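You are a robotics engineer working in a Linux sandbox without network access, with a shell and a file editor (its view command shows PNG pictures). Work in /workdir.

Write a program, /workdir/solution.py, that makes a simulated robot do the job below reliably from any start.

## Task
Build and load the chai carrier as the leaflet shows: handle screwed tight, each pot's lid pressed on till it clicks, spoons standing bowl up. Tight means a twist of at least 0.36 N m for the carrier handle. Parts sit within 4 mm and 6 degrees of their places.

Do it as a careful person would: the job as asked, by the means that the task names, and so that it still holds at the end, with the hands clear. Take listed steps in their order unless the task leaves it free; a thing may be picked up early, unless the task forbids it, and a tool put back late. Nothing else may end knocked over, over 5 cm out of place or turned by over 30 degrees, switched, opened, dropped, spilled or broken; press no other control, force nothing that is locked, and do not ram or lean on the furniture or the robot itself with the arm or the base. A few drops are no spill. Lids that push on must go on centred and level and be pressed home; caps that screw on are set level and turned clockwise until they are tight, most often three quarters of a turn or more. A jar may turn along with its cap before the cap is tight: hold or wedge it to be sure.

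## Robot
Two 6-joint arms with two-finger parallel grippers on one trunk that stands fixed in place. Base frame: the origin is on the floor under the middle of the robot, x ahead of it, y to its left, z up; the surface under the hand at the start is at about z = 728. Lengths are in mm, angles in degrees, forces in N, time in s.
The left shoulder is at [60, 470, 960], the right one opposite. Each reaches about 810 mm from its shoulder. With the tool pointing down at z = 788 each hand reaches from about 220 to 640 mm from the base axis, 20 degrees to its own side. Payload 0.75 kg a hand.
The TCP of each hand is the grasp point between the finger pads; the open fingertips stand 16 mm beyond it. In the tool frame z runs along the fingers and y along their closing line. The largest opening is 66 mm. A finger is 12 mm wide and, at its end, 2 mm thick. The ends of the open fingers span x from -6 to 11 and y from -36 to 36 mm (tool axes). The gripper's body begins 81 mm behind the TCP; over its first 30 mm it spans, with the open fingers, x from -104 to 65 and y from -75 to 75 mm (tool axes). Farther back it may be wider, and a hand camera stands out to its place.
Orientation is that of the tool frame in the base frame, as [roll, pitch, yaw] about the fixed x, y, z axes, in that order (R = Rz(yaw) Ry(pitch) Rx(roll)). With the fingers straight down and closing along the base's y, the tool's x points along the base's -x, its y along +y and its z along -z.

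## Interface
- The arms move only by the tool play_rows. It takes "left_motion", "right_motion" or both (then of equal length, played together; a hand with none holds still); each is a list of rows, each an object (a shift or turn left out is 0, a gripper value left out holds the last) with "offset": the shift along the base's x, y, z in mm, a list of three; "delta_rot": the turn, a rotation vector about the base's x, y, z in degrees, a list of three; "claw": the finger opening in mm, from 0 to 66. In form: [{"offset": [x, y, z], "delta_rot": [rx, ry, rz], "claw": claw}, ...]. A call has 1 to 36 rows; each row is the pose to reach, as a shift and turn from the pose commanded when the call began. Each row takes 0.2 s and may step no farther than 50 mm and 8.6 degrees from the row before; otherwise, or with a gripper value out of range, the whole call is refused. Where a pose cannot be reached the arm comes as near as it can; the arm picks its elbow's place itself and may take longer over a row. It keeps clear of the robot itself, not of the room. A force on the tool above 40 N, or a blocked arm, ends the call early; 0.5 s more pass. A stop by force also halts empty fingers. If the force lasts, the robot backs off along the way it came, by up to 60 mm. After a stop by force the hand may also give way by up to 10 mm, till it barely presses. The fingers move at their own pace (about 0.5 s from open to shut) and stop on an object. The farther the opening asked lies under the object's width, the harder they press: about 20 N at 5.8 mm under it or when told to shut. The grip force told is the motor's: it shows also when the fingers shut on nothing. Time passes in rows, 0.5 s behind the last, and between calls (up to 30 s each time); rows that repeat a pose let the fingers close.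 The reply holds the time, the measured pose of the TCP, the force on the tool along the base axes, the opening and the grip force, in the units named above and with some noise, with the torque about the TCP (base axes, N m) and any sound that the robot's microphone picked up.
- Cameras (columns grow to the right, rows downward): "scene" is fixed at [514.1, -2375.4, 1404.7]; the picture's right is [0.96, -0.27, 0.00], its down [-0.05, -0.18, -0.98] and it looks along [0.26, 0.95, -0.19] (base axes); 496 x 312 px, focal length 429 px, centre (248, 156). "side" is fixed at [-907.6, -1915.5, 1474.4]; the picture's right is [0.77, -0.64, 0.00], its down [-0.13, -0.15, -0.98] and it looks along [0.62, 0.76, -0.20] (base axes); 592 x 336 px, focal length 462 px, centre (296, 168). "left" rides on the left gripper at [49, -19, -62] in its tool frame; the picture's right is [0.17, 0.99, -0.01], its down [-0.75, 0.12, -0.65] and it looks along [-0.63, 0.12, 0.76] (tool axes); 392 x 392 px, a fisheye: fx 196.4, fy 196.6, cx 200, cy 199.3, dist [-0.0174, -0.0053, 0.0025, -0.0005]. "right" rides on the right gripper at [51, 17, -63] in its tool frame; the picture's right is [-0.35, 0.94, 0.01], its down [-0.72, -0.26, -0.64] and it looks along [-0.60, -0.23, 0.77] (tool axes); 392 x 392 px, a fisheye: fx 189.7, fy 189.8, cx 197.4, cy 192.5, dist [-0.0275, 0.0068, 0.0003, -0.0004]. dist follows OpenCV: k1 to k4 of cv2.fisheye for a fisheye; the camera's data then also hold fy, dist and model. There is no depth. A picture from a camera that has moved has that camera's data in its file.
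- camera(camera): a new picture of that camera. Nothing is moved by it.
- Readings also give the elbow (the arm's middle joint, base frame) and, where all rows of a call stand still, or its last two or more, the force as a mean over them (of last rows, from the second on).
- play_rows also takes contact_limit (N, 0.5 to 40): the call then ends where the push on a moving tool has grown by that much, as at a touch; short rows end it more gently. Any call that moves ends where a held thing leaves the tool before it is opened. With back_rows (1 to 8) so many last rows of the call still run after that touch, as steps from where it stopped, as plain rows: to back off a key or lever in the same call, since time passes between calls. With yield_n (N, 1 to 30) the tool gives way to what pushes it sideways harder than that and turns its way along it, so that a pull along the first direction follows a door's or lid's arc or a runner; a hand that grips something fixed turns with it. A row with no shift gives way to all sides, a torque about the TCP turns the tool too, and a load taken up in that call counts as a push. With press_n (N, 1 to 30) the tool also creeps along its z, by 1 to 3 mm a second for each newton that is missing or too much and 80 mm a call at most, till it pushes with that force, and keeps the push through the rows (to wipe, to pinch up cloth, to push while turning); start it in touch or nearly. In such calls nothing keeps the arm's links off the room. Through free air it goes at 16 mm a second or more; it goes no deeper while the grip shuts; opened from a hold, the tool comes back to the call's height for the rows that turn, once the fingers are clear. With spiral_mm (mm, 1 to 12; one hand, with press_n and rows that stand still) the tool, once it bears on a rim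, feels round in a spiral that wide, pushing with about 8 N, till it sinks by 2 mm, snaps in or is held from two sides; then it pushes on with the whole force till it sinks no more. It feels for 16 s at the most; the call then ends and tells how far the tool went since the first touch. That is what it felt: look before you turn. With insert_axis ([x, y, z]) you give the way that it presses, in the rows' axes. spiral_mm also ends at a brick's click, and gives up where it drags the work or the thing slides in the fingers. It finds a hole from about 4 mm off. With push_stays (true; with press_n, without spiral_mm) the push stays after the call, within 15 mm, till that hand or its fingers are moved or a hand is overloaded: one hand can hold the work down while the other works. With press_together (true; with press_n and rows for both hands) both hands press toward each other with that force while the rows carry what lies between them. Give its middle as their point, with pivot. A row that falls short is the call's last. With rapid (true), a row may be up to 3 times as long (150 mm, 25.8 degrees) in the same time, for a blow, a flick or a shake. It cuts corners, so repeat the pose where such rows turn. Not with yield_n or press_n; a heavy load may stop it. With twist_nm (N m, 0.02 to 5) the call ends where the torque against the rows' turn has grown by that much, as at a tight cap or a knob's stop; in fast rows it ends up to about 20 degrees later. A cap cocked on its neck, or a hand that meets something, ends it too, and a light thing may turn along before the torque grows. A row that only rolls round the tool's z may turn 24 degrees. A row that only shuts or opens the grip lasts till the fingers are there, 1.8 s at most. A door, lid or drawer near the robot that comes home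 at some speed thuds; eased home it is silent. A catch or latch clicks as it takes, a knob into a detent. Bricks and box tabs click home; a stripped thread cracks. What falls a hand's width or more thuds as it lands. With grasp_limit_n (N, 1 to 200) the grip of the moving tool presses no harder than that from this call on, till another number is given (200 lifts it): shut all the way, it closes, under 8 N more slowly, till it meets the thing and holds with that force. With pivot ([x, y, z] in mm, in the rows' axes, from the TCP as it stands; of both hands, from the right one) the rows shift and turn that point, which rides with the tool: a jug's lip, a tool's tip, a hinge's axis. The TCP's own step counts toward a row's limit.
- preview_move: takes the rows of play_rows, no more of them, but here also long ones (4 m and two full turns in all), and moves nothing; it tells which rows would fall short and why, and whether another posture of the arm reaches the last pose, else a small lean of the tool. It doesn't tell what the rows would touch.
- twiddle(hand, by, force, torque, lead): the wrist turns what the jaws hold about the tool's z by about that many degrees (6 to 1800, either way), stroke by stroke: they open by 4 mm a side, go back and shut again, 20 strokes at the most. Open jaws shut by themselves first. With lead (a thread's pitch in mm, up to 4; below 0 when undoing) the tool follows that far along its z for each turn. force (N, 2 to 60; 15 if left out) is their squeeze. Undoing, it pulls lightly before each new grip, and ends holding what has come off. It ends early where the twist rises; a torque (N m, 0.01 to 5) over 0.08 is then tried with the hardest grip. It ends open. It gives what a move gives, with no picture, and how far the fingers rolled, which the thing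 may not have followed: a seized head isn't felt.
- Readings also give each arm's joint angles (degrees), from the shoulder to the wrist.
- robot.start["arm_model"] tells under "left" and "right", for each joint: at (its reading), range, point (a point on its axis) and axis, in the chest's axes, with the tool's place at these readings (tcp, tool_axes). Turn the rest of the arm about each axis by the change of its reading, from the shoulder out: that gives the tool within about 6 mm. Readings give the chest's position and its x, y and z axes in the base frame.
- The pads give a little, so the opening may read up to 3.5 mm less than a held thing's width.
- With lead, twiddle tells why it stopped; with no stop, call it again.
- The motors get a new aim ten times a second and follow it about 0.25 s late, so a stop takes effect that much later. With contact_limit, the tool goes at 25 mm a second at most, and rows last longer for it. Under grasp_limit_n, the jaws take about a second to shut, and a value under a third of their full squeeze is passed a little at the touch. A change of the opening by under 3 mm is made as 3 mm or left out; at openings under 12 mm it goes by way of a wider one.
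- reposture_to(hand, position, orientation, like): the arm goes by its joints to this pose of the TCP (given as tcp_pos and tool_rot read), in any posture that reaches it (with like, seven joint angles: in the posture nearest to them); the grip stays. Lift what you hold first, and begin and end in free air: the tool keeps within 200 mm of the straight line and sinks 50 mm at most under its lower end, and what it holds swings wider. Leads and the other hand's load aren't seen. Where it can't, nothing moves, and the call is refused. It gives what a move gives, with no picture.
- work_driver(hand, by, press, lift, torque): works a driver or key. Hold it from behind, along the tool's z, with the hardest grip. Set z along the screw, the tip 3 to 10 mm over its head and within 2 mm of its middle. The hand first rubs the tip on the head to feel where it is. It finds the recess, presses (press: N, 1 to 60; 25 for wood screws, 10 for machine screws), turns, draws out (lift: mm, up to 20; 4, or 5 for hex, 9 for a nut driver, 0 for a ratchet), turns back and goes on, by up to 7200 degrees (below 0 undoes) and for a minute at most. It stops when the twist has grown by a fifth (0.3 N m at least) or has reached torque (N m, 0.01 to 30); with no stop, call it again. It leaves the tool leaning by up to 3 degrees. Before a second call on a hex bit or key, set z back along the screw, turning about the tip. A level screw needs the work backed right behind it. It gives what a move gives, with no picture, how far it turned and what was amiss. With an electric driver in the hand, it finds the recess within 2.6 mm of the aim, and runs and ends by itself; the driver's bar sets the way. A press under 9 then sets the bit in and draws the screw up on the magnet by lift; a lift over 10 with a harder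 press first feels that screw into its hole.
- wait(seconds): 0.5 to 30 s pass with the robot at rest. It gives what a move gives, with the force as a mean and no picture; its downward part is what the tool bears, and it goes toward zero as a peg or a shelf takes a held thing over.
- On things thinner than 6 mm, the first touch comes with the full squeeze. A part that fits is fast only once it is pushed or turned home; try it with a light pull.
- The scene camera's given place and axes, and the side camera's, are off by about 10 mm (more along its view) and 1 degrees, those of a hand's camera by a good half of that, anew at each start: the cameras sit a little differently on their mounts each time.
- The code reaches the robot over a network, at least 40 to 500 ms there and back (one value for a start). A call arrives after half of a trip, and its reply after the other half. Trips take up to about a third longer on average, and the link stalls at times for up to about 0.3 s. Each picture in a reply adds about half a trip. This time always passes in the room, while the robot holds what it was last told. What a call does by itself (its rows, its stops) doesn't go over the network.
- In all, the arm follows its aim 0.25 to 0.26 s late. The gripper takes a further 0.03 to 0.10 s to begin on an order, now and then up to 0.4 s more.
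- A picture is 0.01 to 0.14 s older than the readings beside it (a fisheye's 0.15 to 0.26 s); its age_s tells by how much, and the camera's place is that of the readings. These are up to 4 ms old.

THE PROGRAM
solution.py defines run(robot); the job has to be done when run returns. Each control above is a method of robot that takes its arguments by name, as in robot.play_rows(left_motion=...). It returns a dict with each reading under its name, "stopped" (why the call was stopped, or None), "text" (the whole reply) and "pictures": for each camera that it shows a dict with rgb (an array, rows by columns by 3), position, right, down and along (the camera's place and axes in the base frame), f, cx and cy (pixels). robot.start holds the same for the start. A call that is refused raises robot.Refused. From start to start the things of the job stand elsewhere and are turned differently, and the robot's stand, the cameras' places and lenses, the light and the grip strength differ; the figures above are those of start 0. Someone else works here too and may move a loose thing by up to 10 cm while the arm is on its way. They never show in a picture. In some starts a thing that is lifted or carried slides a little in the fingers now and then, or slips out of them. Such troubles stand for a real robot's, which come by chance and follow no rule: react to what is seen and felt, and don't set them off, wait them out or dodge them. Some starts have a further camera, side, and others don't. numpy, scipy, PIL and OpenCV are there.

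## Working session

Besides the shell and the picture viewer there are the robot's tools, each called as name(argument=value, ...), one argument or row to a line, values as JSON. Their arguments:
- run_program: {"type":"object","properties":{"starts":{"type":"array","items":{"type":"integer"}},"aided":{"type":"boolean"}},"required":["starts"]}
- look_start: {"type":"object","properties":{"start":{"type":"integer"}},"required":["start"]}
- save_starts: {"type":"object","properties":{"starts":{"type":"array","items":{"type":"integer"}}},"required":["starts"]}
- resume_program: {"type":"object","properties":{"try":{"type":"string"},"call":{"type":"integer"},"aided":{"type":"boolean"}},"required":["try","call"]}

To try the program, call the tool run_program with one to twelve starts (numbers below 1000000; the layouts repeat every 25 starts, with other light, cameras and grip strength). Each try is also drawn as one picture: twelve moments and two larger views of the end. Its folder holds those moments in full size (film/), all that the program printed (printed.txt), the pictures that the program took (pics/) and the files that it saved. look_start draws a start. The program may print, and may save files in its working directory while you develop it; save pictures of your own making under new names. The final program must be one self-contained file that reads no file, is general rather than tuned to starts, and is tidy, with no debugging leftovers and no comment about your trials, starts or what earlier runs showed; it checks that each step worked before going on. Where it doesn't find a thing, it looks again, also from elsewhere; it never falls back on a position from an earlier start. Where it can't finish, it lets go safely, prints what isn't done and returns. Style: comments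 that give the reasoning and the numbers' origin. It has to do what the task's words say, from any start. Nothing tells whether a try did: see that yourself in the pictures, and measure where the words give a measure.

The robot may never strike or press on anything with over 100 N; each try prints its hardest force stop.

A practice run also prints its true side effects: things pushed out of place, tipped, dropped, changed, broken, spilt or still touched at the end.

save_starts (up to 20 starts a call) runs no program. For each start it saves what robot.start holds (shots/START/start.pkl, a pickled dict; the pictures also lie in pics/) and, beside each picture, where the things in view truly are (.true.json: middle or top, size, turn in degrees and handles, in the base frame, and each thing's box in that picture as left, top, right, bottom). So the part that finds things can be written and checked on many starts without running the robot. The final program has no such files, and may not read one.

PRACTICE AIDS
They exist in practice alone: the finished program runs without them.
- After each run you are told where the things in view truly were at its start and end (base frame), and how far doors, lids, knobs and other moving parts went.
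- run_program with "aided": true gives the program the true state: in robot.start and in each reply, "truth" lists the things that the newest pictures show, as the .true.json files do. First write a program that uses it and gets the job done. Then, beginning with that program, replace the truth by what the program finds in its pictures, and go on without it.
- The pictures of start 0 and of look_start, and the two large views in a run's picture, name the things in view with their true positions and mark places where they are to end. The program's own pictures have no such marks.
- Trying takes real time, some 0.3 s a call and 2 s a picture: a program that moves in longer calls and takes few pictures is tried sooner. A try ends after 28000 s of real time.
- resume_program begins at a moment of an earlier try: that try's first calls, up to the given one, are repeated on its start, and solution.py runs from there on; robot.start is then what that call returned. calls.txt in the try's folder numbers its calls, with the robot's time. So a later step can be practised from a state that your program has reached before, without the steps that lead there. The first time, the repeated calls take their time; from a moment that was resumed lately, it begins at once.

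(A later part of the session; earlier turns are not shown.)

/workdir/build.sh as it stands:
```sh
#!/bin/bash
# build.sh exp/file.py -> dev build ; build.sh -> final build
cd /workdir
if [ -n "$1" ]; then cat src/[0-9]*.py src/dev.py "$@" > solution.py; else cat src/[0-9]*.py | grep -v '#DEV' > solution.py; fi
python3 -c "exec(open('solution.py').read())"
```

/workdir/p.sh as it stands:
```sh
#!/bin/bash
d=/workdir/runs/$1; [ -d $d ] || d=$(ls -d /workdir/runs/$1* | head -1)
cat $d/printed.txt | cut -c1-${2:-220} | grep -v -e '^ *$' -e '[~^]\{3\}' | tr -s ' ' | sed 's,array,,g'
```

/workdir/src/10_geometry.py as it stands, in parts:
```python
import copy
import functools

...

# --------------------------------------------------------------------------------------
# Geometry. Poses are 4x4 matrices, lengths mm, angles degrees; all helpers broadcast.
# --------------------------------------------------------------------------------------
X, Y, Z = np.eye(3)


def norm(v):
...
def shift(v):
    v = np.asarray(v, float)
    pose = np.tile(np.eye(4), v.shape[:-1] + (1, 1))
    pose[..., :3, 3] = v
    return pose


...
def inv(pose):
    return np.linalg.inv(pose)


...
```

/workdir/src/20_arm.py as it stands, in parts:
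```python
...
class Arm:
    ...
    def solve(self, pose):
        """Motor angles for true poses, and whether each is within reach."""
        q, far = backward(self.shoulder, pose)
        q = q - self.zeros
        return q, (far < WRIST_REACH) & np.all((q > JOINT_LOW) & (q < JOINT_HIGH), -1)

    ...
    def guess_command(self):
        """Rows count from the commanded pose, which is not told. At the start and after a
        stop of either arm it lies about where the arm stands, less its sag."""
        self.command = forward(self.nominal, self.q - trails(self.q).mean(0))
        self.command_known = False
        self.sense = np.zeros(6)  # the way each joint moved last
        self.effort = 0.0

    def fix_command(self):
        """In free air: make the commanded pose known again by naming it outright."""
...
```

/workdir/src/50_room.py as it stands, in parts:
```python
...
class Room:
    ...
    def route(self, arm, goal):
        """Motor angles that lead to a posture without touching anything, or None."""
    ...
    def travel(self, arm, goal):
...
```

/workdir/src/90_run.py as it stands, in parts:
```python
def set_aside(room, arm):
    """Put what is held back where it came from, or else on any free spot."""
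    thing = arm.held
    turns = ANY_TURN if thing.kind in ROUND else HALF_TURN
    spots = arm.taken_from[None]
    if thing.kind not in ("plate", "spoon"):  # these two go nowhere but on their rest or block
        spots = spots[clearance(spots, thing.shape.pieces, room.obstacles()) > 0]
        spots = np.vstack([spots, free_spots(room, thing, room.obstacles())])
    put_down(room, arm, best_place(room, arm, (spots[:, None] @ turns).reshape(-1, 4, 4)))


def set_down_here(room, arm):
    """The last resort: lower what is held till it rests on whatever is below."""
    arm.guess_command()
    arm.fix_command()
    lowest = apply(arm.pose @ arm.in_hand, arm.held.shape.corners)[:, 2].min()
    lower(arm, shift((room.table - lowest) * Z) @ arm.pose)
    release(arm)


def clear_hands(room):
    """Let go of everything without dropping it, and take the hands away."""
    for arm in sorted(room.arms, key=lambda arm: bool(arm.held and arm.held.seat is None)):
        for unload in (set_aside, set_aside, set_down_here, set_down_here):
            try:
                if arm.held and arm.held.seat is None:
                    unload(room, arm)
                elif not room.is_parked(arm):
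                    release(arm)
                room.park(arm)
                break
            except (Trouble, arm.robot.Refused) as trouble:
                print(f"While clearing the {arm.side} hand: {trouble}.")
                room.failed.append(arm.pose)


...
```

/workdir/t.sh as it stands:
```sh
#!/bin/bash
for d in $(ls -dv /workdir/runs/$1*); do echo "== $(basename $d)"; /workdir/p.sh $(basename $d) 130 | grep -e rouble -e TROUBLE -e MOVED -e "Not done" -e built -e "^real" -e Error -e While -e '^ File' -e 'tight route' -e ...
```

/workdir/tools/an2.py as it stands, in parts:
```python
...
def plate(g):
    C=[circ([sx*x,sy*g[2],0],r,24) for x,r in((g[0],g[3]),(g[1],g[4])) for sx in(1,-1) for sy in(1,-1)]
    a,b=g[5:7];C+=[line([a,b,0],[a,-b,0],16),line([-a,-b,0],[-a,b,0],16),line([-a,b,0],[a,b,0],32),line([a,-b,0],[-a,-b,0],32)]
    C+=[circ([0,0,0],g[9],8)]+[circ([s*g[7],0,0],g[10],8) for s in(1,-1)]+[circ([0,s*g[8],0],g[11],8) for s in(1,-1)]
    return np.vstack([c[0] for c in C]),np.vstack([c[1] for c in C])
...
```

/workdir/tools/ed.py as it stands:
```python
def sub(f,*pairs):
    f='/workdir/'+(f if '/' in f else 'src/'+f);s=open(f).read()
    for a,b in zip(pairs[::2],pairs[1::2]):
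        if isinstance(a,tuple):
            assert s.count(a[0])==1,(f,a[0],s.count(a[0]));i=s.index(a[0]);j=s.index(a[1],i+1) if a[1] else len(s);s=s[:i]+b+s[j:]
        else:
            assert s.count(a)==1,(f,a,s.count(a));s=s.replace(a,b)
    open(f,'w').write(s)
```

```bash
cd /workdir/tools; cat > e.py <<'E'
from ed import *
sub('10_geometry.py','import copy\n','''"""Builds and loads the chai carrier in the leaflet's order: sleeve, ring plate, handle, six
glasses, two pots, their lids, two spoons.

The arms' readings are off by more than the parts' play, so each arm first calibrates itself on
the ring plate. The parts are then found by fitting their outlines to the hand cameras' pictures.
Every part is looked at before it is taken, in the fingers, over its seat and once it is there;
after any trouble the hands let go, the table is looked over, and the step is tried again.
"""
import copy
''')
sub('90_run.py',('def set_aside(','    thing = arm.held'),'''# --------------------------------------------------------------------------------------
# Running the steps, and recovering from trouble.
# --------------------------------------------------------------------------------------
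def set_aside(room, arm):
    """Put what is held back where it came from, or else on any free spot."""
''',
('def set_down_here(','    lowest = '),'''def set_down_anyhow(room, arm):
    """The last resort: go over the spot that the thing came from, if there is a way, and lower
    it till it rests on whatever is below."""
    arm.guess_command()
    arm.fix_command()
    q, ok = arm.solve(shift(np.outer((30, 70, 120, 200), Z)) @ arm.taken_from @ inv(arm.in_hand))
    for goal in [goal for goal in q[ok] if room.route(arm, goal) is not None][:1]:
        room.travel(arm, goal)
''','set_down_here, set_down_here','set_down_anyhow, set_down_anyhow')
E
python3 e.py; cd ..; ./build.sh exp/full.py; sleep 420; cat /tmp/a.txt /tmp/b.txt | sort -n; cat /tmp/ea.txt /tmp/eb.txt
```

```text
0 cpu62 sim968 pol28/28>:4.8 gap25 pushl2.5 pushl1.0 pushl1.1 
1 cpu76 sim989 pol35/35>:5.4 pol7/7>:5.7 gap6 pushr1.2 pushr1.3 pushr1.3 
2 cpu49 sim941 slr28/28>:4.9 har23/70:4.3 gap9 pushl2.8 pushl0.9 pushl0.9 
3 cpu60 sim949 slr14/14>:5.2 pol42/42>:5.1 gap26 pushl1.6 pushl1.5 pushl1.7 
4 cpu67 sim945 pol35/35>:5.8 gap19 pushr1.2 pushl1.2 
5 cpu61 sim931 slr14/14>:4.9 rer28/28:4.4 rer28/28:4.8 rer28/28:4.3 gap20 pushl1.1 pushl1.5 
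6 cpu68 sim993 pol7/7>:5.3 pol42/42>:5.8 gap19 pushr1.5 pushr1.1 pushr1.1 
7 cpu72 sim981 har38/63:4.7 pol0/0>:3.9 pol7/7>:3.9 gap14 pushr2.3 pushr1.2 
8 cpu59 sim972 har32/70:5.4 por49/49:4.5 gap30 pushl1.1 pushl1.2 pushl1.3 
9 cpu88 sim997 har1/91:7.0 pol14/14>:5.5 gap20 pushl5.5 pushl1.1 pushl1.1 
10 cpu84 sim942 slr14/14>:4.6 har27/63:4.1 gap19 pushr2.7 pushl1.1 pushl1.1 
11 cpu57 sim940 pol35/35>:4.0 gap29 pushl1.1 pushl1.0 pushl0.9 
12 cpu56 sim948 slr0/0>:4.8 har15/77:4.3 gap26 pushr1.4 pushr0.9 pushr0.8 
13 cpu46 sim956 slr0/0>:5.2 har33/70:4.7 spr49/49:4.5 gap24 pushl1.5 pushl1.2 pushl1.2 
14 cpu61 sim972 har37/56:5.1 pol7/7>:4.8 pol0/0>:4.9 gap17 pushr1.0 pushr1.2 pushr1.1 
15 cpu60 sim964 pol35/35>:4.9 pol42/42>:4.9 gap21 pushr1.2 pushr1.1 
16 cpu59 sim943 slr7/7>:4.1 har14/76:5.5 gap19 pushl1.8 pushl1.3 pushl1.3 
17 cpu58 sim921 slr42/42:4.1 har14/77:5.1 pol28/28>:5.1 gap12 pushl0.9 pushl0.9 pushl0.9 
18 cpu54 sim963 pol0/0>:3.8 gap6 pushr1.4 pushr1.1 pushr1.0 
19 cpu54 sim950 slr7/7>:4.0 har13/77:4.1 gap21 pushl1.4 pushl1.2 pushl1.1 
20 cpu50 sim965 slr14/14:4.2 pol28/28>:4.5 gap22 pushr1.6 pushr1.2 pushr1.2 
21 cpu22 sim482 plr24/24:4.3 har5/91:6.3 gll0/0:inf gll0/0:inf gll0/0:inf gap18 [glass 1 in its: no hand can get at the glass @fetch>pick>grasp>grasp>get_ready] [glass 1 in its: no hand can get at the glass @fetch>pick>grasp>grasp>get_ready] [glass 1 in its: no hand can get at the glass @fetch>pick>grasp>grasp>get_ready] FAIL
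22 cpu53 sim977 pol7/7>:3.8 gap30 pushr1.1 pushr1.6 pushr1.5 
23 cpu70 sim998 har7/90:6.7 pol14/14>:4.3 pol7/7>:4.0 gap13 pushr2.0 pushr1.0 pushr1.0 
24 cpu56 sim986 har32/63:4.2 pol7/7>:4.8 gap24 pushl1.0 pushl1.1 pushl1.3 
27 cpu51 sim942 slr49/49:4.1 har43/56:4.8 pol42/42>:4.6 gap9 pushl1.9 pushl1.1 pushl1.1 
```

run_program(
  starts=[0,151,152,153,154,170],
  aided=true,
)

```text
start 0: the program ran to its end; ended at 2080 s after 969 calls; force stops 0; side effects: none; picture: runs/046_start0/film.png
truly, at the start (base frame, mm): carrier base middle [554.0, 19.0, 756.0], turned -101.0 degrees; spacer sleeve middle [410.0, -347.0, 745.0], turned -123.0 degrees; ring plate middle [339.0, 1.0, 746.0], turned 92.0 degrees; cutting glass middle [497.0, -400.0, 771.0], turned -138.0 degrees; cutting glass middle [292.0, 387.0, 771.0], turned -138.0 degrees; cutting glass middle [403.0, 269.0, 771.0], turned 19.0 degrees; cutting glass middle [507.0, 334.0, 771.0], turned -68.0 degrees; cutting glass middle [764.0, 327.0, 771.0], turned -46.0 degrees; cutting glass middle [758.0, -216.0, 771.0], turned 13.0 degrees; white sugar pot middle [330.0, 253.0, 763.0], turned 76.0 degrees; green fennel pot middle [559.0, 260.0, 763.0], turned -41.0 degrees; stirring spoon middle [315.0, -263.0, 794.0], turned 116.0 degrees; stirring spoon middle [301.0, -306.0, 794.0], turned 159.0 degrees; carrier handle middle [530.0, -258.0, 740.0], turned 180.0 degrees; white pot lid middle [653.0, -245.0, 742.0], turned -159.0 degrees; green pot lid middle [425.0, -264.0, 742.0], turned -17.0 degrees
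truly, at the end (base frame, mm): carrier base middle [551.0, 5.0, 756.0], turned -101.0 degrees; spacer sleeve middle [551.0, 5.0, 750.0], turned -16.0 degrees; ring plate middle [552.0, 5.0, 769.0], turned -100.0 degrees; cutting glass middle [582.0, -52.0, 776.0], turned 141.0 degrees; cutting glass middle [521.0, 61.0, 776.0], turned 23.0 degrees; cutting glass middle [502.0, -38.0, 776.0], turned -51.0 degrees; cutting glass middle [600.0, 46.0, 776.0], turned 73.0 degrees; cutting glass middle [614.0, 123.0, 776.0], turned -156.0 degrees; cutting glass middle [535.0, 139.0, 776.0], turned 46.0 degrees; white sugar pot middle [568.0, -128.0, 768.0], turned 162.0 degrees; green fennel pot middle [487.0, -115.0, 768.0], turned -141.0 degrees; stirring spoon middle [612.0, -4.0, 793.0], turned -69.0 degrees; stirring spoon middle [497.0, 17.0, 793.0], turned -3.0 degrees; carrier handle middle [551.0, 5.0, 841.0], turned -176.0 degrees; white pot lid middle [568.0, -128.0, 808.0], turned 178.0 degrees; green pot lid middle [487.0, -115.0, 808.0], turned 3.0 degrees

start 151: the program ran to its end; ended at 1640 s after 886 calls; force stops 0; side effects: none; picture: runs/046_start151/film.png
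truly, at the start (base frame, mm): carrier base middle [566.0, -40.0, 759.0], turned -84.0 degrees; spacer sleeve middle [516.0, -291.0, 748.0], turned -34.0 degrees; ring plate middle [379.0, -43.0, 749.0], turned 92.0 degrees; cutting glass middle [344.0, 206.0, 774.0], turned -131.0 degrees; cutting glass middle [715.0, -369.0, 774.0], turned -26.0 degrees; cutting glass middle [532.0, 194.0, 774.0], turned 2.0 degrees; cutting glass middle [480.0, 296.0, 774.0], turned -136.0 degrees; cutting glass middle [419.0, -254.0, 774.0], turned -137.0 degrees; cutting glass middle [610.0, 317.0, 774.0], turned 9.0 degrees; white sugar pot middle [645.0, 257.0, 766.0], turned -180.0 degrees; green fennel pot middle [300.0, 313.0, 766.0], turned -36.0 degrees; stirring spoon middle [345.0, -321.0, 797.0], turned -37.0 degrees; stirring spoon middle [352.0, -362.0, 797.0], turned -47.0 degrees; carrier handle middle [347.0, -403.0, 743.0], turned 73.0 degrees; white pot lid middle [477.0, -378.0, 745.0], turned -88.0 degrees; green pot lid middle [654.0, -319.0, 745.0], turned 172.0 degrees
truly, at the end (base frame, mm): carrier base middle [552.0, -59.0, 759.0], turned -102.0 degrees; ring plate middle [552.0, -60.0, 772.0], turned 78.0 degrees; cutting glass middle [522.0, -3.0, 779.0], turned 46.0 degrees; cutting glass middle [580.0, -117.0, 779.0], turned 90.0 degrees; cutting glass middle [600.0, -20.0, 779.0], turned -131.0 degrees; cutting glass middle [618.0, 57.0, 779.0], turned 172.0 degrees; cutting glass middle [503.0, -101.0, 779.0], turned 60.0 degrees; cutting glass middle [539.0, 73.0, 779.0], turned -24.0 degrees; white sugar pot middle [562.0, -195.0, 771.0], turned -173.0 degrees; green fennel pot middle [483.0, -178.0, 771.0], turned -1.0 degrees; stirring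 spoon middle [498.0, -46.0, 796.0], turned -15.0 degrees; stirring spoon middle [611.0, -75.0, 796.0], turned -48.0 degrees; carrier handle middle [552.0, -59.0, 844.0], turned -171.0 degrees; white pot lid middle [562.0, -195.0, 811.0], turned -77.0 degrees; green pot lid middle [483.0, -178.0, 811.0], turned -109.0 degrees; spoon block middle [343.0, -313.0, 749.0], turned -80.0 degrees

start 152: the program ran to its end; ended at 1527 s after 884 calls; force stops 0; side effects: none; picture: runs/046_start152/film.png
truly, at the start (base frame, mm): carrier base middle [569.0, 38.0, 753.0], turned -90.0 degrees; spacer sleeve middle [633.0, -212.0, 742.0], turned -115.0 degrees; ring plate middle [369.0, 45.0, 743.0], turned -78.0 degrees; cutting glass middle [329.0, 277.0, 768.0], turned 20.0 degrees; cutting glass middle [368.0, 395.0, 768.0], turned -142.0 degrees; cutting glass middle [696.0, -194.0, 768.0], turned -90.0 degrees; cutting glass middle [250.0, 251.0, 768.0], turned -158.0 degrees; cutting glass middle [535.0, 325.0, 768.0], turned 129.0 degrees; cutting glass middle [261.0, 330.0, 768.0], turned 36.0 degrees; white sugar pot middle [431.0, 255.0, 760.0], turned 117.0 degrees; green fennel pot middle [530.0, -241.0, 760.0], turned 114.0 degrees; stirring spoon middle [412.0, -235.0, 791.0], turned -83.0 degrees; stirring spoon middle [418.0, -278.0, 791.0], turned -92.0 degrees; carrier handle middle [373.0, -218.0, 740.0], turned -57.0 degrees; white pot lid middle [545.0, -326.0, 739.0], turned 162.0 degrees; green pot lid middle [681.0, -278.0, 739.0], turned -169.0 degrees
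truly, at the end (base frame, mm): carrier base middle [566.0, 37.0, 753.0], turned -86.0 degrees; spacer sleeve middle [566.0, 37.0, 747.0], turned 20.0 degrees; ring plate middle [566.0, 38.0, 765.0], turned -86.0 degrees; cutting glass middle [604.0, 92.0, 773.0], turned 134.0 degrees; cutting glass middle [518.0, 165.0, 773.0], turned 103.0 degrees; cutting glass middle [610.0, -8.0, 773.0], turned -7.0 degrees; cutting glass middle [522.0, 84.0, 773.0], turned 46.0 degrees; cutting glass middle [529.0, -16.0, 773.0], turned -117.0 degrees; cutting glass middle [594.0, 168.0, 773.0], turned 20.0 degrees; white sugar pot middle [613.0, -89.0, 765.0], turned 171.0 degrees; green fennel pot middle [533.0, -94.0, 765.0], turned 139.0 degrees; stirring spoon middle [506.0, 36.0, 790.0], turned -122.0 degrees; stirring spoon middle [623.0, 46.0, 790.0], turned -67.0 degrees; carrier handle middle [566.0, 37.0, 838.0], turned 163.0 degrees; white pot lid middle [613.0, -89.0, 805.0], turned -179.0 degrees; green pot lid middle [533.0, -94.0, 805.0], turned 142.0 degrees

start 153: the program ran to its end; ended at 1488 s after 880 calls; force stops 0; side effects: none; picture: runs/046_start153/film.png
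truly, at the start (base frame, mm): carrier base middle [553.0, 61.0, 752.0], turned -95.0 degrees; spacer sleeve middle [363.0, -213.0, 741.0], turned 31.0 degrees; ring plate middle [371.0, 29.0, 741.0], turned 88.0 degrees; cutting glass middle [533.0, -258.0, 767.0], turned 163.0 degrees; cutting glass middle [350.0, 363.0, 767.0], turned 156.0 degrees; cutting glass middle [490.0, 310.0, 767.0], turned 127.0 degrees; cutting glass middle [326.0, 268.0, 767.0], turned 10.0 degrees; cutting glass middle [694.0, 359.0, 767.0], turned 107.0 degrees; cutting glass middle [570.0, 382.0, 767.0], turned 102.0 degrees; white sugar pot middle [420.0, 380.0, 759.0], turned 6.0 degrees; green fennel pot middle [425.0, -199.0, 759.0], turned 153.0 degrees; stirring spoon middle [297.0, -239.0, 790.0], turned 24.0 degrees; stirring spoon middle [314.0, -282.0, 790.0], turned -60.0 degrees; carrier handle middle [276.0, -210.0, 801.0], turned -129.0 degrees; white pot lid middle [646.0, -297.0, 737.0], turned -79.0 degrees; green pot lid middle [410.0, -313.0, 737.0], turned -75.0 degrees
truly, at the end (base frame, mm): carrier base middle [542.0, 56.0, 752.0], turned -93.0 degrees; spacer sleeve middle [543.0, 56.0, 746.0], turned 165.0 degrees; ring plate middle [543.0, 56.0, 764.0], turned 87.0 degrees; cutting glass middle [581.0, 5.0, 772.0], turned 160.0 degrees; cutting glass middle [505.0, 106.0, 772.0], turned -49.0 degrees; cutting glass middle [585.0, 103.0, 772.0], turned -44.0 degrees; cutting glass middle [500.0, 8.0, 772.0], turned -32.0 degrees; cutting glass middle [508.0, 186.0, 772.0], turned -25.0 degrees; cutting glass middle [589.0, 183.0, 772.0], turned 59.0 degrees; white sugar pot middle [575.0, -75.0, 764.0], turned 82.0 degrees; green fennel pot middle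 [495.0, -71.0, 764.0], turned -106.0 degrees; stirring spoon middle [487.0, 62.0, 789.0], turned 10.0 degrees; stirring spoon middle [599.0, 57.0, 789.0], turned -69.0 degrees; carrier handle middle [542.0, 56.0, 837.0], turned -162.0 degrees; white pot lid middle [575.0, -75.0, 804.0], turned -4.0 degrees; green pot lid middle [495.0, -71.0, 804.0], turned -57.0 degrees

start 154: the program ran to its end; ended at 1566 s after 848 calls; force stops 0; side effects: none; picture: runs/046_start154/film.png
truly, at the start (base frame, mm): carrier base middle [549.0, 4.0, 750.0], turned -84.0 degrees; spacer sleeve middle [379.0, -414.0, 739.0], turned 108.0 degrees; ring plate middle [374.0, -25.0, 739.0], turned 94.0 degrees; cutting glass middle [310.0, 218.0, 764.0], turned 112.0 degrees; cutting glass middle [306.0, 310.0, 764.0], turned 30.0 degrees; cutting glass middle [427.0, 202.0, 764.0], turned -88.0 degrees; cutting glass middle [590.0, -419.0, 764.0], turned 87.0 degrees; cutting glass middle [517.0, 236.0, 764.0], turned -32.0 degrees; cutting glass middle [553.0, -243.0, 764.0], turned -115.0 degrees; white sugar pot middle [613.0, 281.0, 757.0], turned 114.0 degrees; green fennel pot middle [444.0, 312.0, 757.0], turned 149.0 degrees; stirring spoon middle [355.0, -292.0, 788.0], turned -81.0 degrees; stirring spoon middle [367.0, -337.0, 788.0], turned -166.0 degrees; carrier handle middle [484.0, -330.0, 734.0], turned 3.0 degrees; white pot lid middle [758.0, -325.0, 735.0], turned -3.0 degrees; green pot lid middle [582.0, -311.0, 735.0], turned 127.0 degrees
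truly, at the end (base frame, mm): carrier base middle [545.0, 6.0, 750.0], turned -87.0 degrees; spacer sleeve middle [545.0, 6.0, 744.0], turned 41.0 degrees; ring plate middle [545.0, 6.0, 762.0], turned 93.0 degrees; cutting glass middle [502.0, 53.0, 769.0], turned -35.0 degrees; cutting glass middle [496.0, 131.0, 769.0], turned -65.0 degrees; cutting glass middle [581.0, 59.0, 769.0], turned 15.0 degrees; cutting glass middle [587.0, -42.0, 769.0], turned -110.0 degrees; cutting glass middle [576.0, 136.0, 769.0], turned -58.0 degrees; cutting glass middle [506.0, -45.0, 769.0], turned 179.0 degrees; white sugar pot middle [590.0, -120.0, 762.0], turned 138.0 degrees; green fennel pot middle [511.0, -125.0, 762.0], turned 12.0 degrees; stirring spoon middle [599.0, 10.0, 787.0], turned 127.0 degrees; stirring spoon middle [489.0, 0.0, 787.0], turned 173.0 degrees; carrier handle middle [545.0, 6.0, 834.0], turned -155.0 degrees; white pot lid middle [590.0, -120.0, 801.0], turned 109.0 degrees; green pot lid middle [511.0, -125.0, 801.0], turned 160.0 degrees

start 170: the program ran to its end; ended at 1679 s after 947 calls; force stops 0; side effects: none; picture: runs/046_start170/film.png
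truly, at the start (base frame, mm): carrier base middle [592.0, -99.0, 751.0], turned -91.0 degrees; spacer sleeve middle [677.0, -355.0, 740.0], turned -56.0 degrees; ring plate middle [405.0, -137.0, 741.0], turned -94.0 degrees; cutting glass middle [380.0, 138.0, 766.0], turned -8.0 degrees; cutting glass middle [395.0, 245.0, 766.0], turned -136.0 degrees; cutting glass middle [580.0, -492.0, 766.0], turned -1.0 degrees; cutting glass middle [522.0, 261.0, 766.0], turned 24.0 degrees; cutting glass middle [614.0, -379.0, 766.0], turned -39.0 degrees; cutting glass middle [594.0, 113.0, 766.0], turned 138.0 degrees; white sugar pot middle [677.0, 223.0, 758.0], turned 165.0 degrees; green fennel pot middle [455.0, 122.0, 758.0], turned -161.0 degrees; stirring spoon middle [423.0, -414.0, 789.0], turned -131.0 degrees; stirring spoon middle [423.0, -460.0, 789.0], turned -169.0 degrees; carrier handle middle [383.0, -388.0, 738.0], turned -39.0 degrees; white pot lid middle [663.0, -450.0, 737.0], turned -120.0 degrees; green pot lid middle [531.0, -378.0, 737.0], turned -82.0 degrees
truly, at the end (base frame, mm): carrier base middle [591.0, -108.0, 751.0], turned -98.0 degrees; spacer sleeve middle [592.0, -108.0, 745.0], turned -45.0 degrees; ring plate middle [592.0, -109.0, 764.0], turned 82.0 degrees; cutting glass middle [559.0, -54.0, 771.0], turned 138.0 degrees; cutting glass middle [569.0, 25.0, 771.0], turned -154.0 degrees; cutting glass middle [624.0, -163.0, 771.0], turned -80.0 degrees; cutting glass middle [647.0, 13.0, 771.0], turned 6.0 degrees; cutting glass middle [545.0, -152.0, 771.0], turned 62.0 degrees; cutting glass middle [637.0, -66.0, 771.0], turned 100.0 degrees; white sugar pot middle [610.0, -243.0, 763.0], turned 97.0 degrees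; green fennel pot middle [533.0, -231.0, 763.0], turned -69.0 degrees; stirring spoon middle [647.0, -120.0, 788.0], turned 140.0 degrees; stirring spoon middle [536.0, -104.0, 788.0], turned 161.0 degrees; carrier handle middle [591.0, -108.0, 836.0], turned 178.0 degrees; white pot lid middle [610.0, -243.0, 803.0], turned -160.0 degrees; green pot lid middle [533.0, -231.0, 803.0], turned -72.0 degrees
```

```bash
cd /workdir; ./t.sh 046 24; cat /tmp/mock.txt | tail -11
```

```text
== 046_start0
Trouble with the handle screwed on tight: the handle cannot be placed as it is held.
[249/71] TROUBLE at screw_on_handle>insert>hover>best_place
Trouble with glass 6 in its hole: the right arm cannot reach [ 762. -205. 799.].
[622/105] TROUBLE at insert>fetch>pick>grasp>move
Trouble with the carrier and the plate's rest back in their places: something is in the way of the rest.
[928/158] TROUBLE at put_back>move_rest>put_down
While clearing the left hand: the rest cannot be placed as it is held.
While clearing the left hand: the rest cannot be placed as it is held.
The carrier is built and loaded.
real 2046 MB 649 cpu 170
== 046_start151
Trouble with the handle screwed on tight: the carrier is not where it was.
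[248/70] TROUBLE at screw_on_handle>insert>hover
[795/136] !!MOVED stirring spoon [436.0, -31.0, 796.0] [345.0, -318.0, 797.0] 2 hands [764, 74]
The carrier is built and loaded.
real 1782 MB 839 cpu 147
== 046_start152
The carrier is built and loaded.
real 1699 MB 397 cpu 132
== 046_start153
[87/38] !!MOVED green fennel pot [425.0, -199.0, 759.0] [475.0, -221.0, 759.0] 0 hands [689, 105]
Trouble with the green pot in its hole: the green pot is not where it should be.
[648/110] TROUBLE at insert>fetch>pick>grasp>look_closely
The carrier is built and loaded.
real 1632 MB 394 cpu 130
== 046_start154
Trouble with the sleeve on the stud: the fingers met something on their way to the sleeve.
[93/39] TROUBLE at insert>fetch>pick>grasp
The carrier is built and loaded.
real 1644 MB 403 cpu 123
== 046_start170
[219/65] tight route 0.13
Trouble with the green pot in its hole: the right arm cannot reach [452. 122. 782.].
[661/107] TROUBLE at insert>fetch>pick>grasp>move
Trouble with the white lid pressed on: the white lid does not click home.
[732/118] TROUBLE at insert>press_on
Trouble with the carrier and the plate's rest back in their places: the left arm cannot reach [352. -35. 753.].
[903/150] TROUBLE at put_back>move_rest>put_down>lower>move
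The carrier is built and loaded.
real 1761 MB 436 cpu 125
38 cpu40 sim934 har33/70:4.8 pol0/0>:4.9 gap24 pushl1.0 pushr1.0 pushr0.9 
40 cpu48 sim939 pol28/28>:6.0 gap21 pushr1.4 pushr1.2 
46 cpu202 sim953 slr7/7>:4.9 har2/90:6.5 gll49/49:4.8 gll56/56:7.4 gap23 pushl1.5 pushl1.1 pushl1.2 
55 cpu29 sim891 har9/84:4.9 glr49/49:4.2 gap9 pushr1.1 pushr1.1 
63 cpu10 sim172 hal123/35:inf hal123/35:inf hal123/35:inf gap24 [the handle scr: no hand can get at the handle @insert>fetch>pick>grasp>grasp>get_ready] [the handle scr: no hand can get at the handle @insert>fetch>pick>grasp>grasp>get_ready] [the handle scr: no hand can get at the handle @insert>fetch>pick>grasp>grasp>get_ready] FAIL
64 cpu66 sim931 slr21/21>:4.2 gap17 pushl1.4 pushl1.2 pushl1.1 
68 cpu191 sim950 slr49/49:4.8 pll28/28:4.2 pol28/28>:5.4 spr21/19>:8.5 gap6 pushr2.0 pushl1.0 pushl1.2 

real	18m50.845s
user	30m10.811s
sys	0m17.745s
```

```bash
cd /workdir; ls runs/046_start0 | grep -v ck_; ls runs/046_start0/film | head -40; ls runs/046_start0/pics | tail -5; ls tools; cat tools/st.py | head -30
```

```text
calls.txt
film
film.png
log.pkl
pics
printed.txt
rec.pkl
solution.py
views.pkl
00_0s.png
01_47s.png
02_109s.png
03_176s.png
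04_321s.png
05_511s.png
06_701s.png
07_915s.png
08_1126s.png
09_1392s.png
10_1718s.png
11_2080s.png
980_left.png
987_left.json
987_left.png
990_left.json
990_left.png
an1.py
an2.py
an3.py
an3b.py
an3c.py
an4.py
an5.py
an6.py
cam0.py
common.py
dims.py
dr.py
e.py
ed.py
exp_head.py
hb.py
hb2.py
hb3.py
hist.py
kin0.py
mock.py
off.py
ov.py
ov2.py
ov3.py
par.sh
sheet.py
sp.py
st.py
t1.py
t10.py
t11.py
t12.py
t13.py
t14.py
t15.py
t16.py
t17.py
t18.py
t19.py
t2.py
t20.py
t21.py
t22.py
t23.py
t3.py
t4.py
t5.py
t6.py
t7.py
t8.py
t9.py
top.py
x.py
import sys,glob,re
# st.py runglob kind : compact entry statistics
for d in sorted(glob.glob('/workdir/runs/'+sys.argv[1]+'*')):
    out=[];cur=None
    for l in open(d+'/printed.txt'):
        l=re.sub(r'\s+',' ',l.replace('array','')).strip();w=l.split(' ',1)[-1]
        if w.startswith('PLAN'):
            cur=sys.argv[2] in w[:18] and 'True' in w
            if cur: out.append('\n  '+l.split(' ')[0]+w[4:].split('[')[0])
        elif cur and w.startswith('over'): out.append(' |'+w[4:])
        elif cur and w.startswith(('enter','press')): out.append(' '+w.split(']')[0].split()[-1])
        elif cur and w.startswith('down'): out.append(' '+w[5]+w.split(']',1)[1].replace('(','').replace(')','').replace('[','').replace(']',''))
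        elif cur and w.startswith('INSPECT'): out.append(' I'+w.split('[')[0].split(sys.argv[2])[-1])
    if out: print(d.split('/')[-1],''.join(out))
```

```bash
cd /workdir; ./p.sh 046_start0 200 | grep -n -B14 -A22 "handle cannot be placed" | cut -c1-200; echo ......; ./p.sh 046_start0 200 | grep -B8 -A14 "glass 6 in its" | cut -c1-200;  echo ......; ./p.sh 046_start0 200 | tail -42
```

```text
68-[231/68] width 9.1 [ 0.7 -0.5 3.5 0.1 0.1 -0.2]
69-[233/69] hold handle 0.83 89 [-0.2 -0.1 0.2 0.2 -2.6 -0.1] 9.1
70-[236/70] hold handle 0.78 88 [ 1.2 0.5 0.1 0.9 -7.8 -0.7] 9.2
71-[236/70] carrier 0.85 138 [-0.1 -1.5 2.1 -0. 0.2 -0.3]
72-[238/71] hold handle 0.81 88 [-0.2 0.2 -0.4 0.3 -2. -0.3] 9.2
73-[238/71] carrier 0.79 127 [-1.1 -0.4 1.5 0. 0.1 -0.1]
74-[242/71] over [0.3 0.3 4.7]
75-[243/71] enter 1.0 [ 0.9 1.3 -1.4] [-7. -7.1 8.7]
76-[244/71] enter 1.8 [-1.9 1.4 -1.6] [14.1 9.9 -4.9]
77-[245/71] enter 2.6 [-1.9 0.9 -1.8] [-12.9 -7.8 10.2]
78-[246/71] enter 3.5 [-1.2 -0.4 -2. ] [-13.2 -10.5 10.1]
79-[247/71] enter 4.5 [ 0.8 -0.1 -2.9] [14.3 8.8 -4.9]
80-[248/71] enter None [-2.8 0.8 -3.4] [ 6.8 7.1 -4.8]
81-[248/71] down False [-2.8 0.8 6.6] [(([-2.4, -8.2]), 54.0, 4)]
82:Trouble with the handle screwed on tight: the handle cannot be placed as it is held.
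83-[249/71] TROUBLE at screw_on_handle>insert>hover>best_place
84-[252/72] hold handle 0.69 89 [ 1.5 -0.6 1.3 -0.4 -8.4 2.2] 9.3
85-[254/72] put [ 1.4 0.8 -0.2]
86-[257/73] seen handle 1.45 [ 0.2 2.8 0.9 1.6 -1. 2. ]
87-[261/74] carrier 0.89 326 [ 0.9 1. 1.6 -0. 0.1 0.6]
88-[268/77] looked again []
89-[268/77] PLAN handle right True 3.36 34.93 56.0 [ 0. 6.9 69.7] [362.3 16.2 774.1]
90-[271/78] seen handle 1.31 [-0.3 -1.3 1.3 2.4 1.6 2. ]
91-[277/78] at [-0.7 0.1 -0.2 0.1 0.1 -0.1]
92-[278/78] width 9.3 [-1. 0.4 0.1 -0. 0. -0.3]
93-[280/79] hold handle 0.78 85 [-1.3 0.6 2.1 0.2 0.8 -0.3] 9.3
94-[283/80] hold handle 0.8 87 [ 2. 0.4 -4.5 0.5 -2.5 -0.8] 9.3
95-[283/80] carrier 0.87 174 [-0.5 -0.3 1.3 -0. -0.1 -0.1]
96-[288/80] over [-1. 0.1 2.4]
97-[289/80] enter 1.0 [-0.6 1.3 -3.4] [-11.6 -11.4 3.2]
98-[290/80] enter 1.8 [ 0.3 -1.7 -9.6] [13. 9.6 -3.7]
99-[292/81] carrier 0.93 185 [ 1.3 -1.2 1.4 -0.1 -0.1 -0. ]
100-[292/81] down True [ 1.2 -0.8 0.3] [(([-2.9, -1.2]), 47.0, 3)]
101-[295/82] carrier 0.86 234 [ 0.2 0.2 1.5 0. -0.1 -0.1]
102-[295/82] INSPECT handle 1.26 1.5 0.73 [ 2.2 -1.5 -2.6] 4.0 [(([0., 0.]), 47.0, 0)]
103-[295/82] PLAN plate right True 1.46 14.0 14.0 [-131.9 -0. 3.7] [361. 15.2 769. ]
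104-[299/83] seen plate 1.67 [ 0.8 -0.7 -0.5 -0. -0. 0.2]
......
[610/103] over [ 0.2 -0.2 3.6]
[611/103] enter 1.0 [-0.9 -0.1 -7.8] [-2.2 1.5 2.3]
[613/103] down True [ 0. -1. -0.9] [(([-126.1, 40.3]), 5.0, 0)]
[616/104] carrier 0.68 282 [-0.1 -0.1 0.9 -0.3 -0.1 -0. ]
[616/104] INSPECT glass 1.39 1.81 0.7 [-0.7 -1.1 -0.1] 1.91 [(([-126.1, 40.3]), 5.0, 0)]
[616/104] CHECKPOINT 9 clock 1259.6
[616/104] PLAN glass right False 6.95 55.99 56.0 [ 1.2 0.7 74.1] [ 599.2 -170.5 726.5]
[621/105] seen glass 1.75 [ 2.9 1.8 0.1 -0. -0. 0. ]
Trouble with glass 6 in its hole: the right arm cannot reach [ 762. -205. 799.].
[622/105] TROUBLE at insert>fetch>pick>grasp>move
[628/106] carrier 0.91 323 [-0.4 -0.2 0.8 0. -0. 0.1]
[637/109] looked again []
[637/109] PLAN glass right False 7.07 56.0 56.0 [-1.2 -0.7 69.9] [ 437.9 -193. 726.5]
[642/110] seen glass 1.87 [ 0.4 -0.4 0.7 0. -0. 0. ]
[644/110] at [-0.3 0.3 0.2 0.1 0. 0.1]
[645/110] width 52.6 [ 0. -0.5 0.2 0.1 -0.1 -0.1]
[647/111] hold glass 0.79 69 [ 0.7 -0.5 -0. 0. 0. 0. ] 52.6
[650/112] hold glass 0.83 69 [-0. -0.1 -0.1 0. 0. 0. ] 52.6
[652/112] put [ 2.3 -0. 0.7]
[655/113] seen glass 1.8 [ 2.3 -0.1 -0. -0. 0. -0. ]
[655/113] PLAN glass right True 1.42 28.01 28.0 [ 2.1 0.8 73.2] [328. 145.1 731.3]
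[659/114] seen glass 1.84 [-0.4 -0.4 -0.5 0. 0. -0.1]
[661/114] at [-0.2 0.1 -0.2 0.2 0. -0.2]
......
[851/148] CHECKPOINT 16 clock 1778.7
[851/148] PLAN rest left True 2.29 0.02 0.0 [-89. -21.5 19. ] [451.3 318.9 726.5]
[857/149] seen rest 1.94 [ 0.1 -0.1 -0.4 0. -0. 0. ]
[859/149] at [-0.1 -1. -1. 0.2 0.1 -0.1]
[860/149] width 11.0 [-0.5 -1.9 -0.3 0.4 -0.1 -0.1]
[862/150] hold rest 0.74 106 [ 0. 0.1 -0.4 0. -0.4 -0.3] 11.0
[865/151] hold rest 0.88 107 [ 0.9 0.4 0.1 -0.5 -1.8 -0.1] 11.0
[867/151] put [2.2 0.3 0.8]
[870/152] seen rest 1.49 [ 2.2 -0.1 -0.4 -0. -0. 0. ]
[870/152] PUSH right 2.04 -23.97 190.97 -7.71 21.0 -30.0 [-2.9 82.7 4.8]
[877/152] towed [-0.7 -1.2 0.8 0.1 -0.2 -0.4] [([443.0, 9.0, 756.0], -99.0, 0)] [([443.0, 9.0, 841.0], -174.0, 0)]
[883/153] carrier 0.82 292 [ 6.6 -2.2 0.3 0.1 0.1 -4.8]
[883/153] PUSH right 1.38 -28.62 109.49 -3.2 28.0 -90.0 [-10.7 87.2 2. ]
[891/153] towed [ 1.9 0.7 1.7 -0.4 0.1 -0.4] [([525.0, 8.0, 756.0], -102.0, 0)] [([525.0, 8.0, 841.0], -178.0, 0)]
[897/154] carrier 0.84 307 [ 9.3 -0.4 0.2 0.2 -0. -3.7]
[897/154] PUSH right 1.28 -19.5 26.2 0.35 28.0 -80.0 [-28.6 87.8 2. ]
[905/154] towed [ 3.6 3.2 4.2 -0.3 0.2 0.1] [([551.0, 5.0, 756.0], -101.0, 0)] [([551.0, 5.0, 841.0], -176.0, 0)]
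[912/155] carrier 0.83 274 [ 2.5 -2. 0.1 0.2 -0.1 1.7]
[912/155] PLAN rest left True 2.12 0.01 0.0 [-89. 26.5 19. ] [341.6 4.3 726.5]
[915/156] seen rest 1.87 [-0.4 0.1 -0.6 0. -0. -0.7]
[919/156] at [-0.7 0. 0. -0.1 -0.1 0.2]
[920/156] width 11.1 [-0.7 0. 0. -0.1 -0.1 -0.2]
[922/157] hold rest 0.72 88 [ 1.5 -0.1 -2.2 0.2 3.3 -0.8] 11.0
[925/158] hold rest 0.86 78 [ 1.7 0.4 -5.7 0.4 -11.9 0.7] 11.0
[927/158] put [ 1.7 -2.7 7.2]
Trouble with the carrier and the plate's rest back in their places: something is in the way of the rest.
[928/158] TROUBLE at put_back>move_rest>put_down
While clearing the left hand: the rest cannot be placed as it is held.
While clearing the left hand: the rest cannot be placed as it is held.
[939/159] carrier 0.86 269 [ 0. 0.1 -0. 0.2 -0. 0. ]
[945/162] looked again []
[945/162] PLAN rest left True 2.11 0.83 0.0 [-89. 21.5 19. ] [341.6 4.3 726.5]
[948/163] seen rest 1.51 [ 1.6 -0.6 -0.2 0. -0. 0.1]
[952/163] at [-0.3 0. -0.2 0.1 -0.2 0.3]
[953/163] width 11.1 [-0.8 1. -0. -0.1 -0.3 0.4]
[955/164] hold rest 0.84 79 [ 0.6 0.2 3.9 -0.5 -2.3 0.2] 11.1
[959/165] hold rest 0.82 83 [-0.8 0.2 0.4 0.2 1.2 0. ] 11.0
[961/165] put [ 1.1 -1.9 -0.9]
[964/166] seen rest 1.8 [ 1.1 -1.5 0.2 -0. 0. -0.3]
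[964/166] CHECKPOINT 17 clock 2064.1
The carrier is built and loaded.
real 2046 MB 649 cpu 170
```

```bash
cd /workdir; ./p.sh 046_start151 170 | grep -B9 -A6 "Trouble with the handle"; echo ....; ./p.sh 046_start151 170 | tail -22; echo ......;  ./p.sh 046_start153 170 | grep -B3 -A5 "MOVED"; echo .....; ./p.sh 046_start154 170 | grep -B4 -A8 "Trouble"; echo .....;  ./p.sh 046_start170 170 | grep -B20 -A26 "Trouble with the white lid"; ./p.sh 046_start170 170 | tail -18
```

```text
[240/68] enter 2.6 [ 0.4 -1.2 0.7] [-1.4 -0.5 -2.5]
[241/68] enter 3.5 [-0.3 0.1 0.1] [ -5.7 -14.6 11.2]
[242/68] enter 4.5 [ 1.9 -1.8 -0.2] [ -1.2 -15.2 10.2]
[243/68] enter None [ 2.3 -2.7 -0.3] [ 4.6 14.9 -2.6]
[243/68] down False [ 2.3 -2.7 9.7] [(([4.1, 2.9]), 56.0, 0)]
[246/69] hold handle 0.88 91 [-1.2 -0.1 0.2 -0. 2.6 0. ] 9.3
[246/69] carrier 0.85 45 [ 0.2 0.7 0.5 0. -0.1 -0.2]
[248/70] hold handle 0.84 90 [-0.2 -0.1 0. -0.2 0.2 0. ] 9.3
[248/70] carrier 1.0 5 [ 1.2 0.7 0.2 0. -0. 0.2]
Trouble with the handle screwed on tight: the carrier is not where it was.
[248/70] TROUBLE at screw_on_handle>insert>hover
[251/71] hold handle 0.91 91 [ 1.6 -0.9 1.5 -0.1 -0.9 0.3] 9.3
[253/71] put [ 1.1 0.5 -0.5]
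[256/72] seen handle 1.84 [-0.9 0.9 -0.2 2.4 -1.9 0.7]
[259/73] carrier 0.91 360 [-0.7 -1.2 1.8 0.1 -0. -0. ]
[265/76] looked again []
....
[826/143] put [ 1.3 0.1 -2.2]
[829/144] seen rest 2.04 [ 0.5 -0.6 0. 0. 0. 0.2]
[829/144] PUSH right 1.52 8.47 187.59 4.99 14.0 140.0 [ 5.6 -83. 5.1]
[836/144] towed [-0.5 -1.3 -0. 0.1 -0.1 -0.4] [([457.0, -33.0, 759.0], -87.0, 0)] [([457.0, -33.0, 844.0], -156.0, 0)]
[840/145] carrier 0.8 278 [-2.6 -2.1 1.1 0.1 -0.2 2. ]
[840/145] PUSH right 1.29 11.99 107.83 2.62 21.0 130.0 [ 1.1 -83.5 4.8]
[845/145] towed [-0.3 4.2 0.1 0. -0.1 -0.5] [([531.0, -58.0, 759.0], -107.0, 0)] [([531.0, -58.0, 844.0], -176.0, 0)]
[849/146] carrier 0.25 282 [ 4.5 5. -1.5 -0.1 0. 0.6]
[853/148] PUSH right 0.99 -28.69 27.05 22.71 21.0 80.0 [ 49.5 -87.2 3. ]
[858/148] towed [ 0.3 -0.3 0.5 -0.1 0.2 -0.3] [([552.0, -59.0, 759.0], -102.0, 0)] [([552.0, -59.0, 844.0], -171.0, 0)]
[863/149] carrier 0.82 283 [ 4. -3.5 0.5 0.2 -0.1 4.1]
[863/149] PLAN rest left True 2.09 0.01 0.0 [-89. 26.5 19. ] [361.5 -27.5 732.1]
[867/150] seen rest 2.01 [-0.1 0.4 -0.2 0. 0. -0.1]
[872/150] at [-0.8 -0. 0.2 -0.2 0.2 -0.1]
[873/150] width 10.8 [-0.7 -0.3 0.2 -0.1 0.2 -0.1]
[875/151] hold rest 0.73 62 [-1.2 0.3 2.1 0.1 -1.4 0.1] 10.8
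[878/152] hold rest 0.8 62 [ 0.6 -0.4 -0.8 0.5 0.5 0.1] 10.8
[880/152] put [ 0.2 -1.4 -1.5]
[883/153] seen rest 1.96 [-1. -1.1 -0.3 -0. 0. 0.1]
[883/153] CHECKPOINT 17 clock 1631.3
The carrier is built and loaded.
real 1782 MB 839 cpu 147
......
[84/38] missing [] []
[84/38] CHECKPOINT 0 clock 152.2
[84/38] PLAN sleeve right False 4.94 13.99 14.0 [ 3. 1.1 28.3] [266.6 -10.1 723.3]
[87/38] !!MOVED green fennel pot [425.0, -199.0, 759.0] [475.0, -221.0, 759.0] 0 hands [689, 105]
[88/39] seen sleeve 1.97 [-0.3 -0.6 -0.1 -0. -0. -0. ]
[90/39] at [-0.2 0.8 -0.3 -0. -0.3 -0.2]
[91/39] width 20.6 [ 0.1 0.7 0.9 0. -0.2 -0.3]
[93/40] hold sleeve 0.96 38 [-0.5 -0.2 0. -0. -0. -0. ] 20.6
[95/41] hold sleeve 0.93 37 [-0.2 0. 0.3 0. -0. 0. ] 20.6
.....
[84/38] CHECKPOINT 0 clock 159.0
[84/38] PLAN sleeve right True 2.23 34.99 34.9 [ 3.8 -0. 27. ] [546.9 7.9 724.6]
[88/39] seen sleeve 1.87 [ 0.1 -0.4 -0.1 -0. 0. -0. ]
[93/39] at [ -4.6 1.4 -23.5 -0.5 -4. 0.3]
Trouble with the sleeve on the stud: the fingers met something on their way to the sleeve.
[93/39] TROUBLE at insert>fetch>pick>grasp
[98/40] carrier 0.84 338 [ 1. 0.4 -2.9 -0.5 -0.3 -0.1]
[105/43] looked again []
[105/43] PLAN sleeve right True 2.43 27.98 28.0 [-0.3 0.8 29.8] [547.4 6.9 722. ]
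[108/44] seen sleeve 1.76 [-0.8 1.8 -0.2 0. 0. -0. ]
[110/44] at [ 0.3 -0.3 -0.6 -0.1 -0.3 0. ]
[111/44] width 20.9 [ 0.5 -0.7 -0.4 0.1 -0.1 -0.1]
[113/45] hold sleeve 0.88 49 [ 0.2 -0.1 -0.8 -0. 0. 0. ] 20.9
.....
[702/115] PLAN white lid right True 0.93 7.01 7.0 [ 1.7 0. 31.3] [ 443.8 -257.2 789.9]
[706/116] seen white lid 1.56 [ 0.4 -0.2 0.1 0. 0. -0. ]
[708/116] at [-0.3 -0. 0.6 -0.1 -0.3 -0. ]
[709/116] width 15.0 [-1.1 -0.3 0.2 -0.2 -0.4 -0. ]
[711/117] hold white lid 0.92 72 [ 0.1 0.4 -0. -0. 0. 0. ] 15.0
[714/118] hold white lid 0.71 74 [ 0. -0.6 1.1 0.1 -1.3 -0. ] 15.0
[714/118] carrier 0.66 185 [-0.9 -0.3 0.5 -0.1 0.2 -0.2]
[719/118] over [-0.7 0.4 3.3]
[720/118] enter 1.2 [ 0.4 1.1 -0.7] [-4.6 -2.7 13.6]
[721/118] enter 2.2 [ 1. -0.1 -0.6] [9.1 6.4 0.1]
[722/118] enter 3.2 [ 0.5 -0.5 -0.8] [-9.3 -3.6 7.5]
[723/118] enter None [-1.5 -2.2 -5. ] [11.5 4.3 -3.7]
[723/118] press 5 [0. 0. 0.] [11.5 4.3 -3.7] [-13. 8. 8.]
[724/118] press 10 [-0.4 -0.1 -1.5] [10.8 4.7 -3.9] [-2. 6. 7.]
[725/118] press 14 [-1.2 -0.4 -2.5] [13.6 6.4 -0.4] [ 1. -24. 4.]
[726/118] press 18 [-1.5 -0.6 -2.8] [7.6 2.9 2.4] [ 10. -51. 2.]
[727/118] press 22 [-1.5 -0.7 -2.9] [10.7 5.5 8.9] [-22. 11. 7.]
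[728/118] press 26 [-1.5 -0.7 -3.1] [ 9.4 4.5 12.5] [ -2. -31. 4.]
[729/118] press 30 [-1.4 -0.8 -3.3] [ 9.6 5.5 15.9] [ 9. -29. -8.]
[731/118] eased [-1.1 -0.8 -2.8] [1.3 0.5 2.5] [-9. 38. 0.]
Trouble with the white lid pressed on: the white lid does not click home.
[732/118] TROUBLE at insert>press_on
[734/119] hold white lid 0.86 71 [-0.2 0.5 -1.2 -0. -0. 0. ] 15.0
[736/119] put [ 0.6 -0.7 -0.5]
[739/120] seen white lid 1.47 [-0.4 -1.5 0. 0. 0. -0. ]
[742/121] carrier 0.86 270 [ 0.4 -0.5 1.3 0.1 -0. 0. ]
[748/124] looked again [('glass', ([ 437.7, -178.9, 770. ]), 10), ('green pot', ([ 363.1, -262.1, 762.5]), 10)]
[748/124] PLAN white lid right True 0.64 0.01 0.0 [ 2.5 0. 31. ] [ 443. -256.8 789.5]
[751/125] seen white lid 1.47 [ 0.5 0.4 -0.1 -0. 0. -0. ]
[754/125] at [ 0.7 0.6 -0.2 -0.1 0.2 0. ]
[755/125] width 15.0 [ 0.8 0.7 -0. 0. 0.2 0. ]
[757/126] hold white lid 0.89 68 [ 0.2 0.4 0.2 -0. 0. -0. ] 15.0
[759/127] hold white lid 0.72 70 [-0.8 0.3 1. -0. -0. -0. ] 15.0
[759/127] carrier 0.9 93 [-0.4 0.5 0.9 -0. 0. 0.1]
[762/127] over [ 0.1 -0.4 2.3]
[763/127] enter 1.2 [ 0.1 -0.4 -1.9] [ 0.3 -0.3 12. ]
[764/127] enter 2.2 [-2.4 -1.3 -5.6] [13.2 6.5 -4.4]
[764/127] press 5 [0. 0. 0.] [13.2 6.5 -4.4] [-10. 25. -3.]
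[765/127] press 10 [ 0.2 -0.4 -0.8] [13.2 8. -3.8] [-8. 22. -4.]
[766/127] press 14 [ 0.2 -0.5 -1.8] [12.7 6.9 0.5] [-13. 11. 1.]
[767/127] press 18 [ 0.2 -0.7 -2.3] [7.9 5.5 3.4] [ 26. -36. -4.]
[768/127] press 22 [ 0.3 -1. -2.6] [9. 4.5 4.2] [ 22. -48. 6.]
[769/127] press 26 [ 0.1 -1.1 -2.8] [9.9 5. 9.1] [ 10. -12. 4.]
[770/127] press 30 [-0.1 -1.2 -3.4] [17.2 7.9 18.4] [-7. 16. 5.]
[771/127] robot says {'heard': 'snap'}
[772/127] eased [-0.6 -1.6 -3.8] [-0.7 -0.2 1.5] [ 0. 34. 4.]
[772/127] down True [-3. -2.8 -1.4] [(([130.9, 37. ]), 66.0, 0)]
Trouble with the carrier and the plate's rest back in their places: the left arm cannot reach [352. -35. 753.].
[903/150] TROUBLE at put_back>move_rest>put_down>lower>move
[906/151] hold rest 0.86 73 [-2.8 0.2 3.4 0.7 4.3 0.5] 10.9
[908/151] put [ 2.3 -2.1 0.8]
[911/152] seen rest 1.52 [ 4.5 -3. -0.6 0. -0. 2.3]
[914/153] carrier 0.91 255 [-0.2 -0. -0.2 0. -0.1 0. ]
[921/156] looked again [('glass', ([ 615.6, -168.6, 768.6]), 10), ('sleeve', ([ 583.5, -113.3, 743.1]), 10)]
[921/156] PLAN rest left True 3.03 0.02 0.0 [89. 26.5 19. ] [ 378.3 -121.5 722.2]
[924/157] seen rest 1.98 [-0.5 0.5 0.3 0. -0. 0.2]
[932/157] at [-1.8 -0.8 -0.3 0.2 -0.4 0. ]
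[933/157] width 10.9 [-1.6 -1.2 -0.2 0.1 -0.4 0.1]
[935/158] hold rest 0.79 139 [-1.1 0.3 1.2 -0.5 0.9 -0.1] 10.9
[938/159] hold rest 0.79 137 [ 1. -0.1 -0.3 0.1 0. 0.2] 10.9
[940/159] put [ 0.5 -1.6 -1.7]
[943/160] seen rest 1.99 [ 1.5 -2.2 1.6 -0.1 -0. -0. ]
[943/160] CHECKPOINT 17 clock 1669.0
The carrier is built and loaded.
real 1761 MB 436 cpu 125
```

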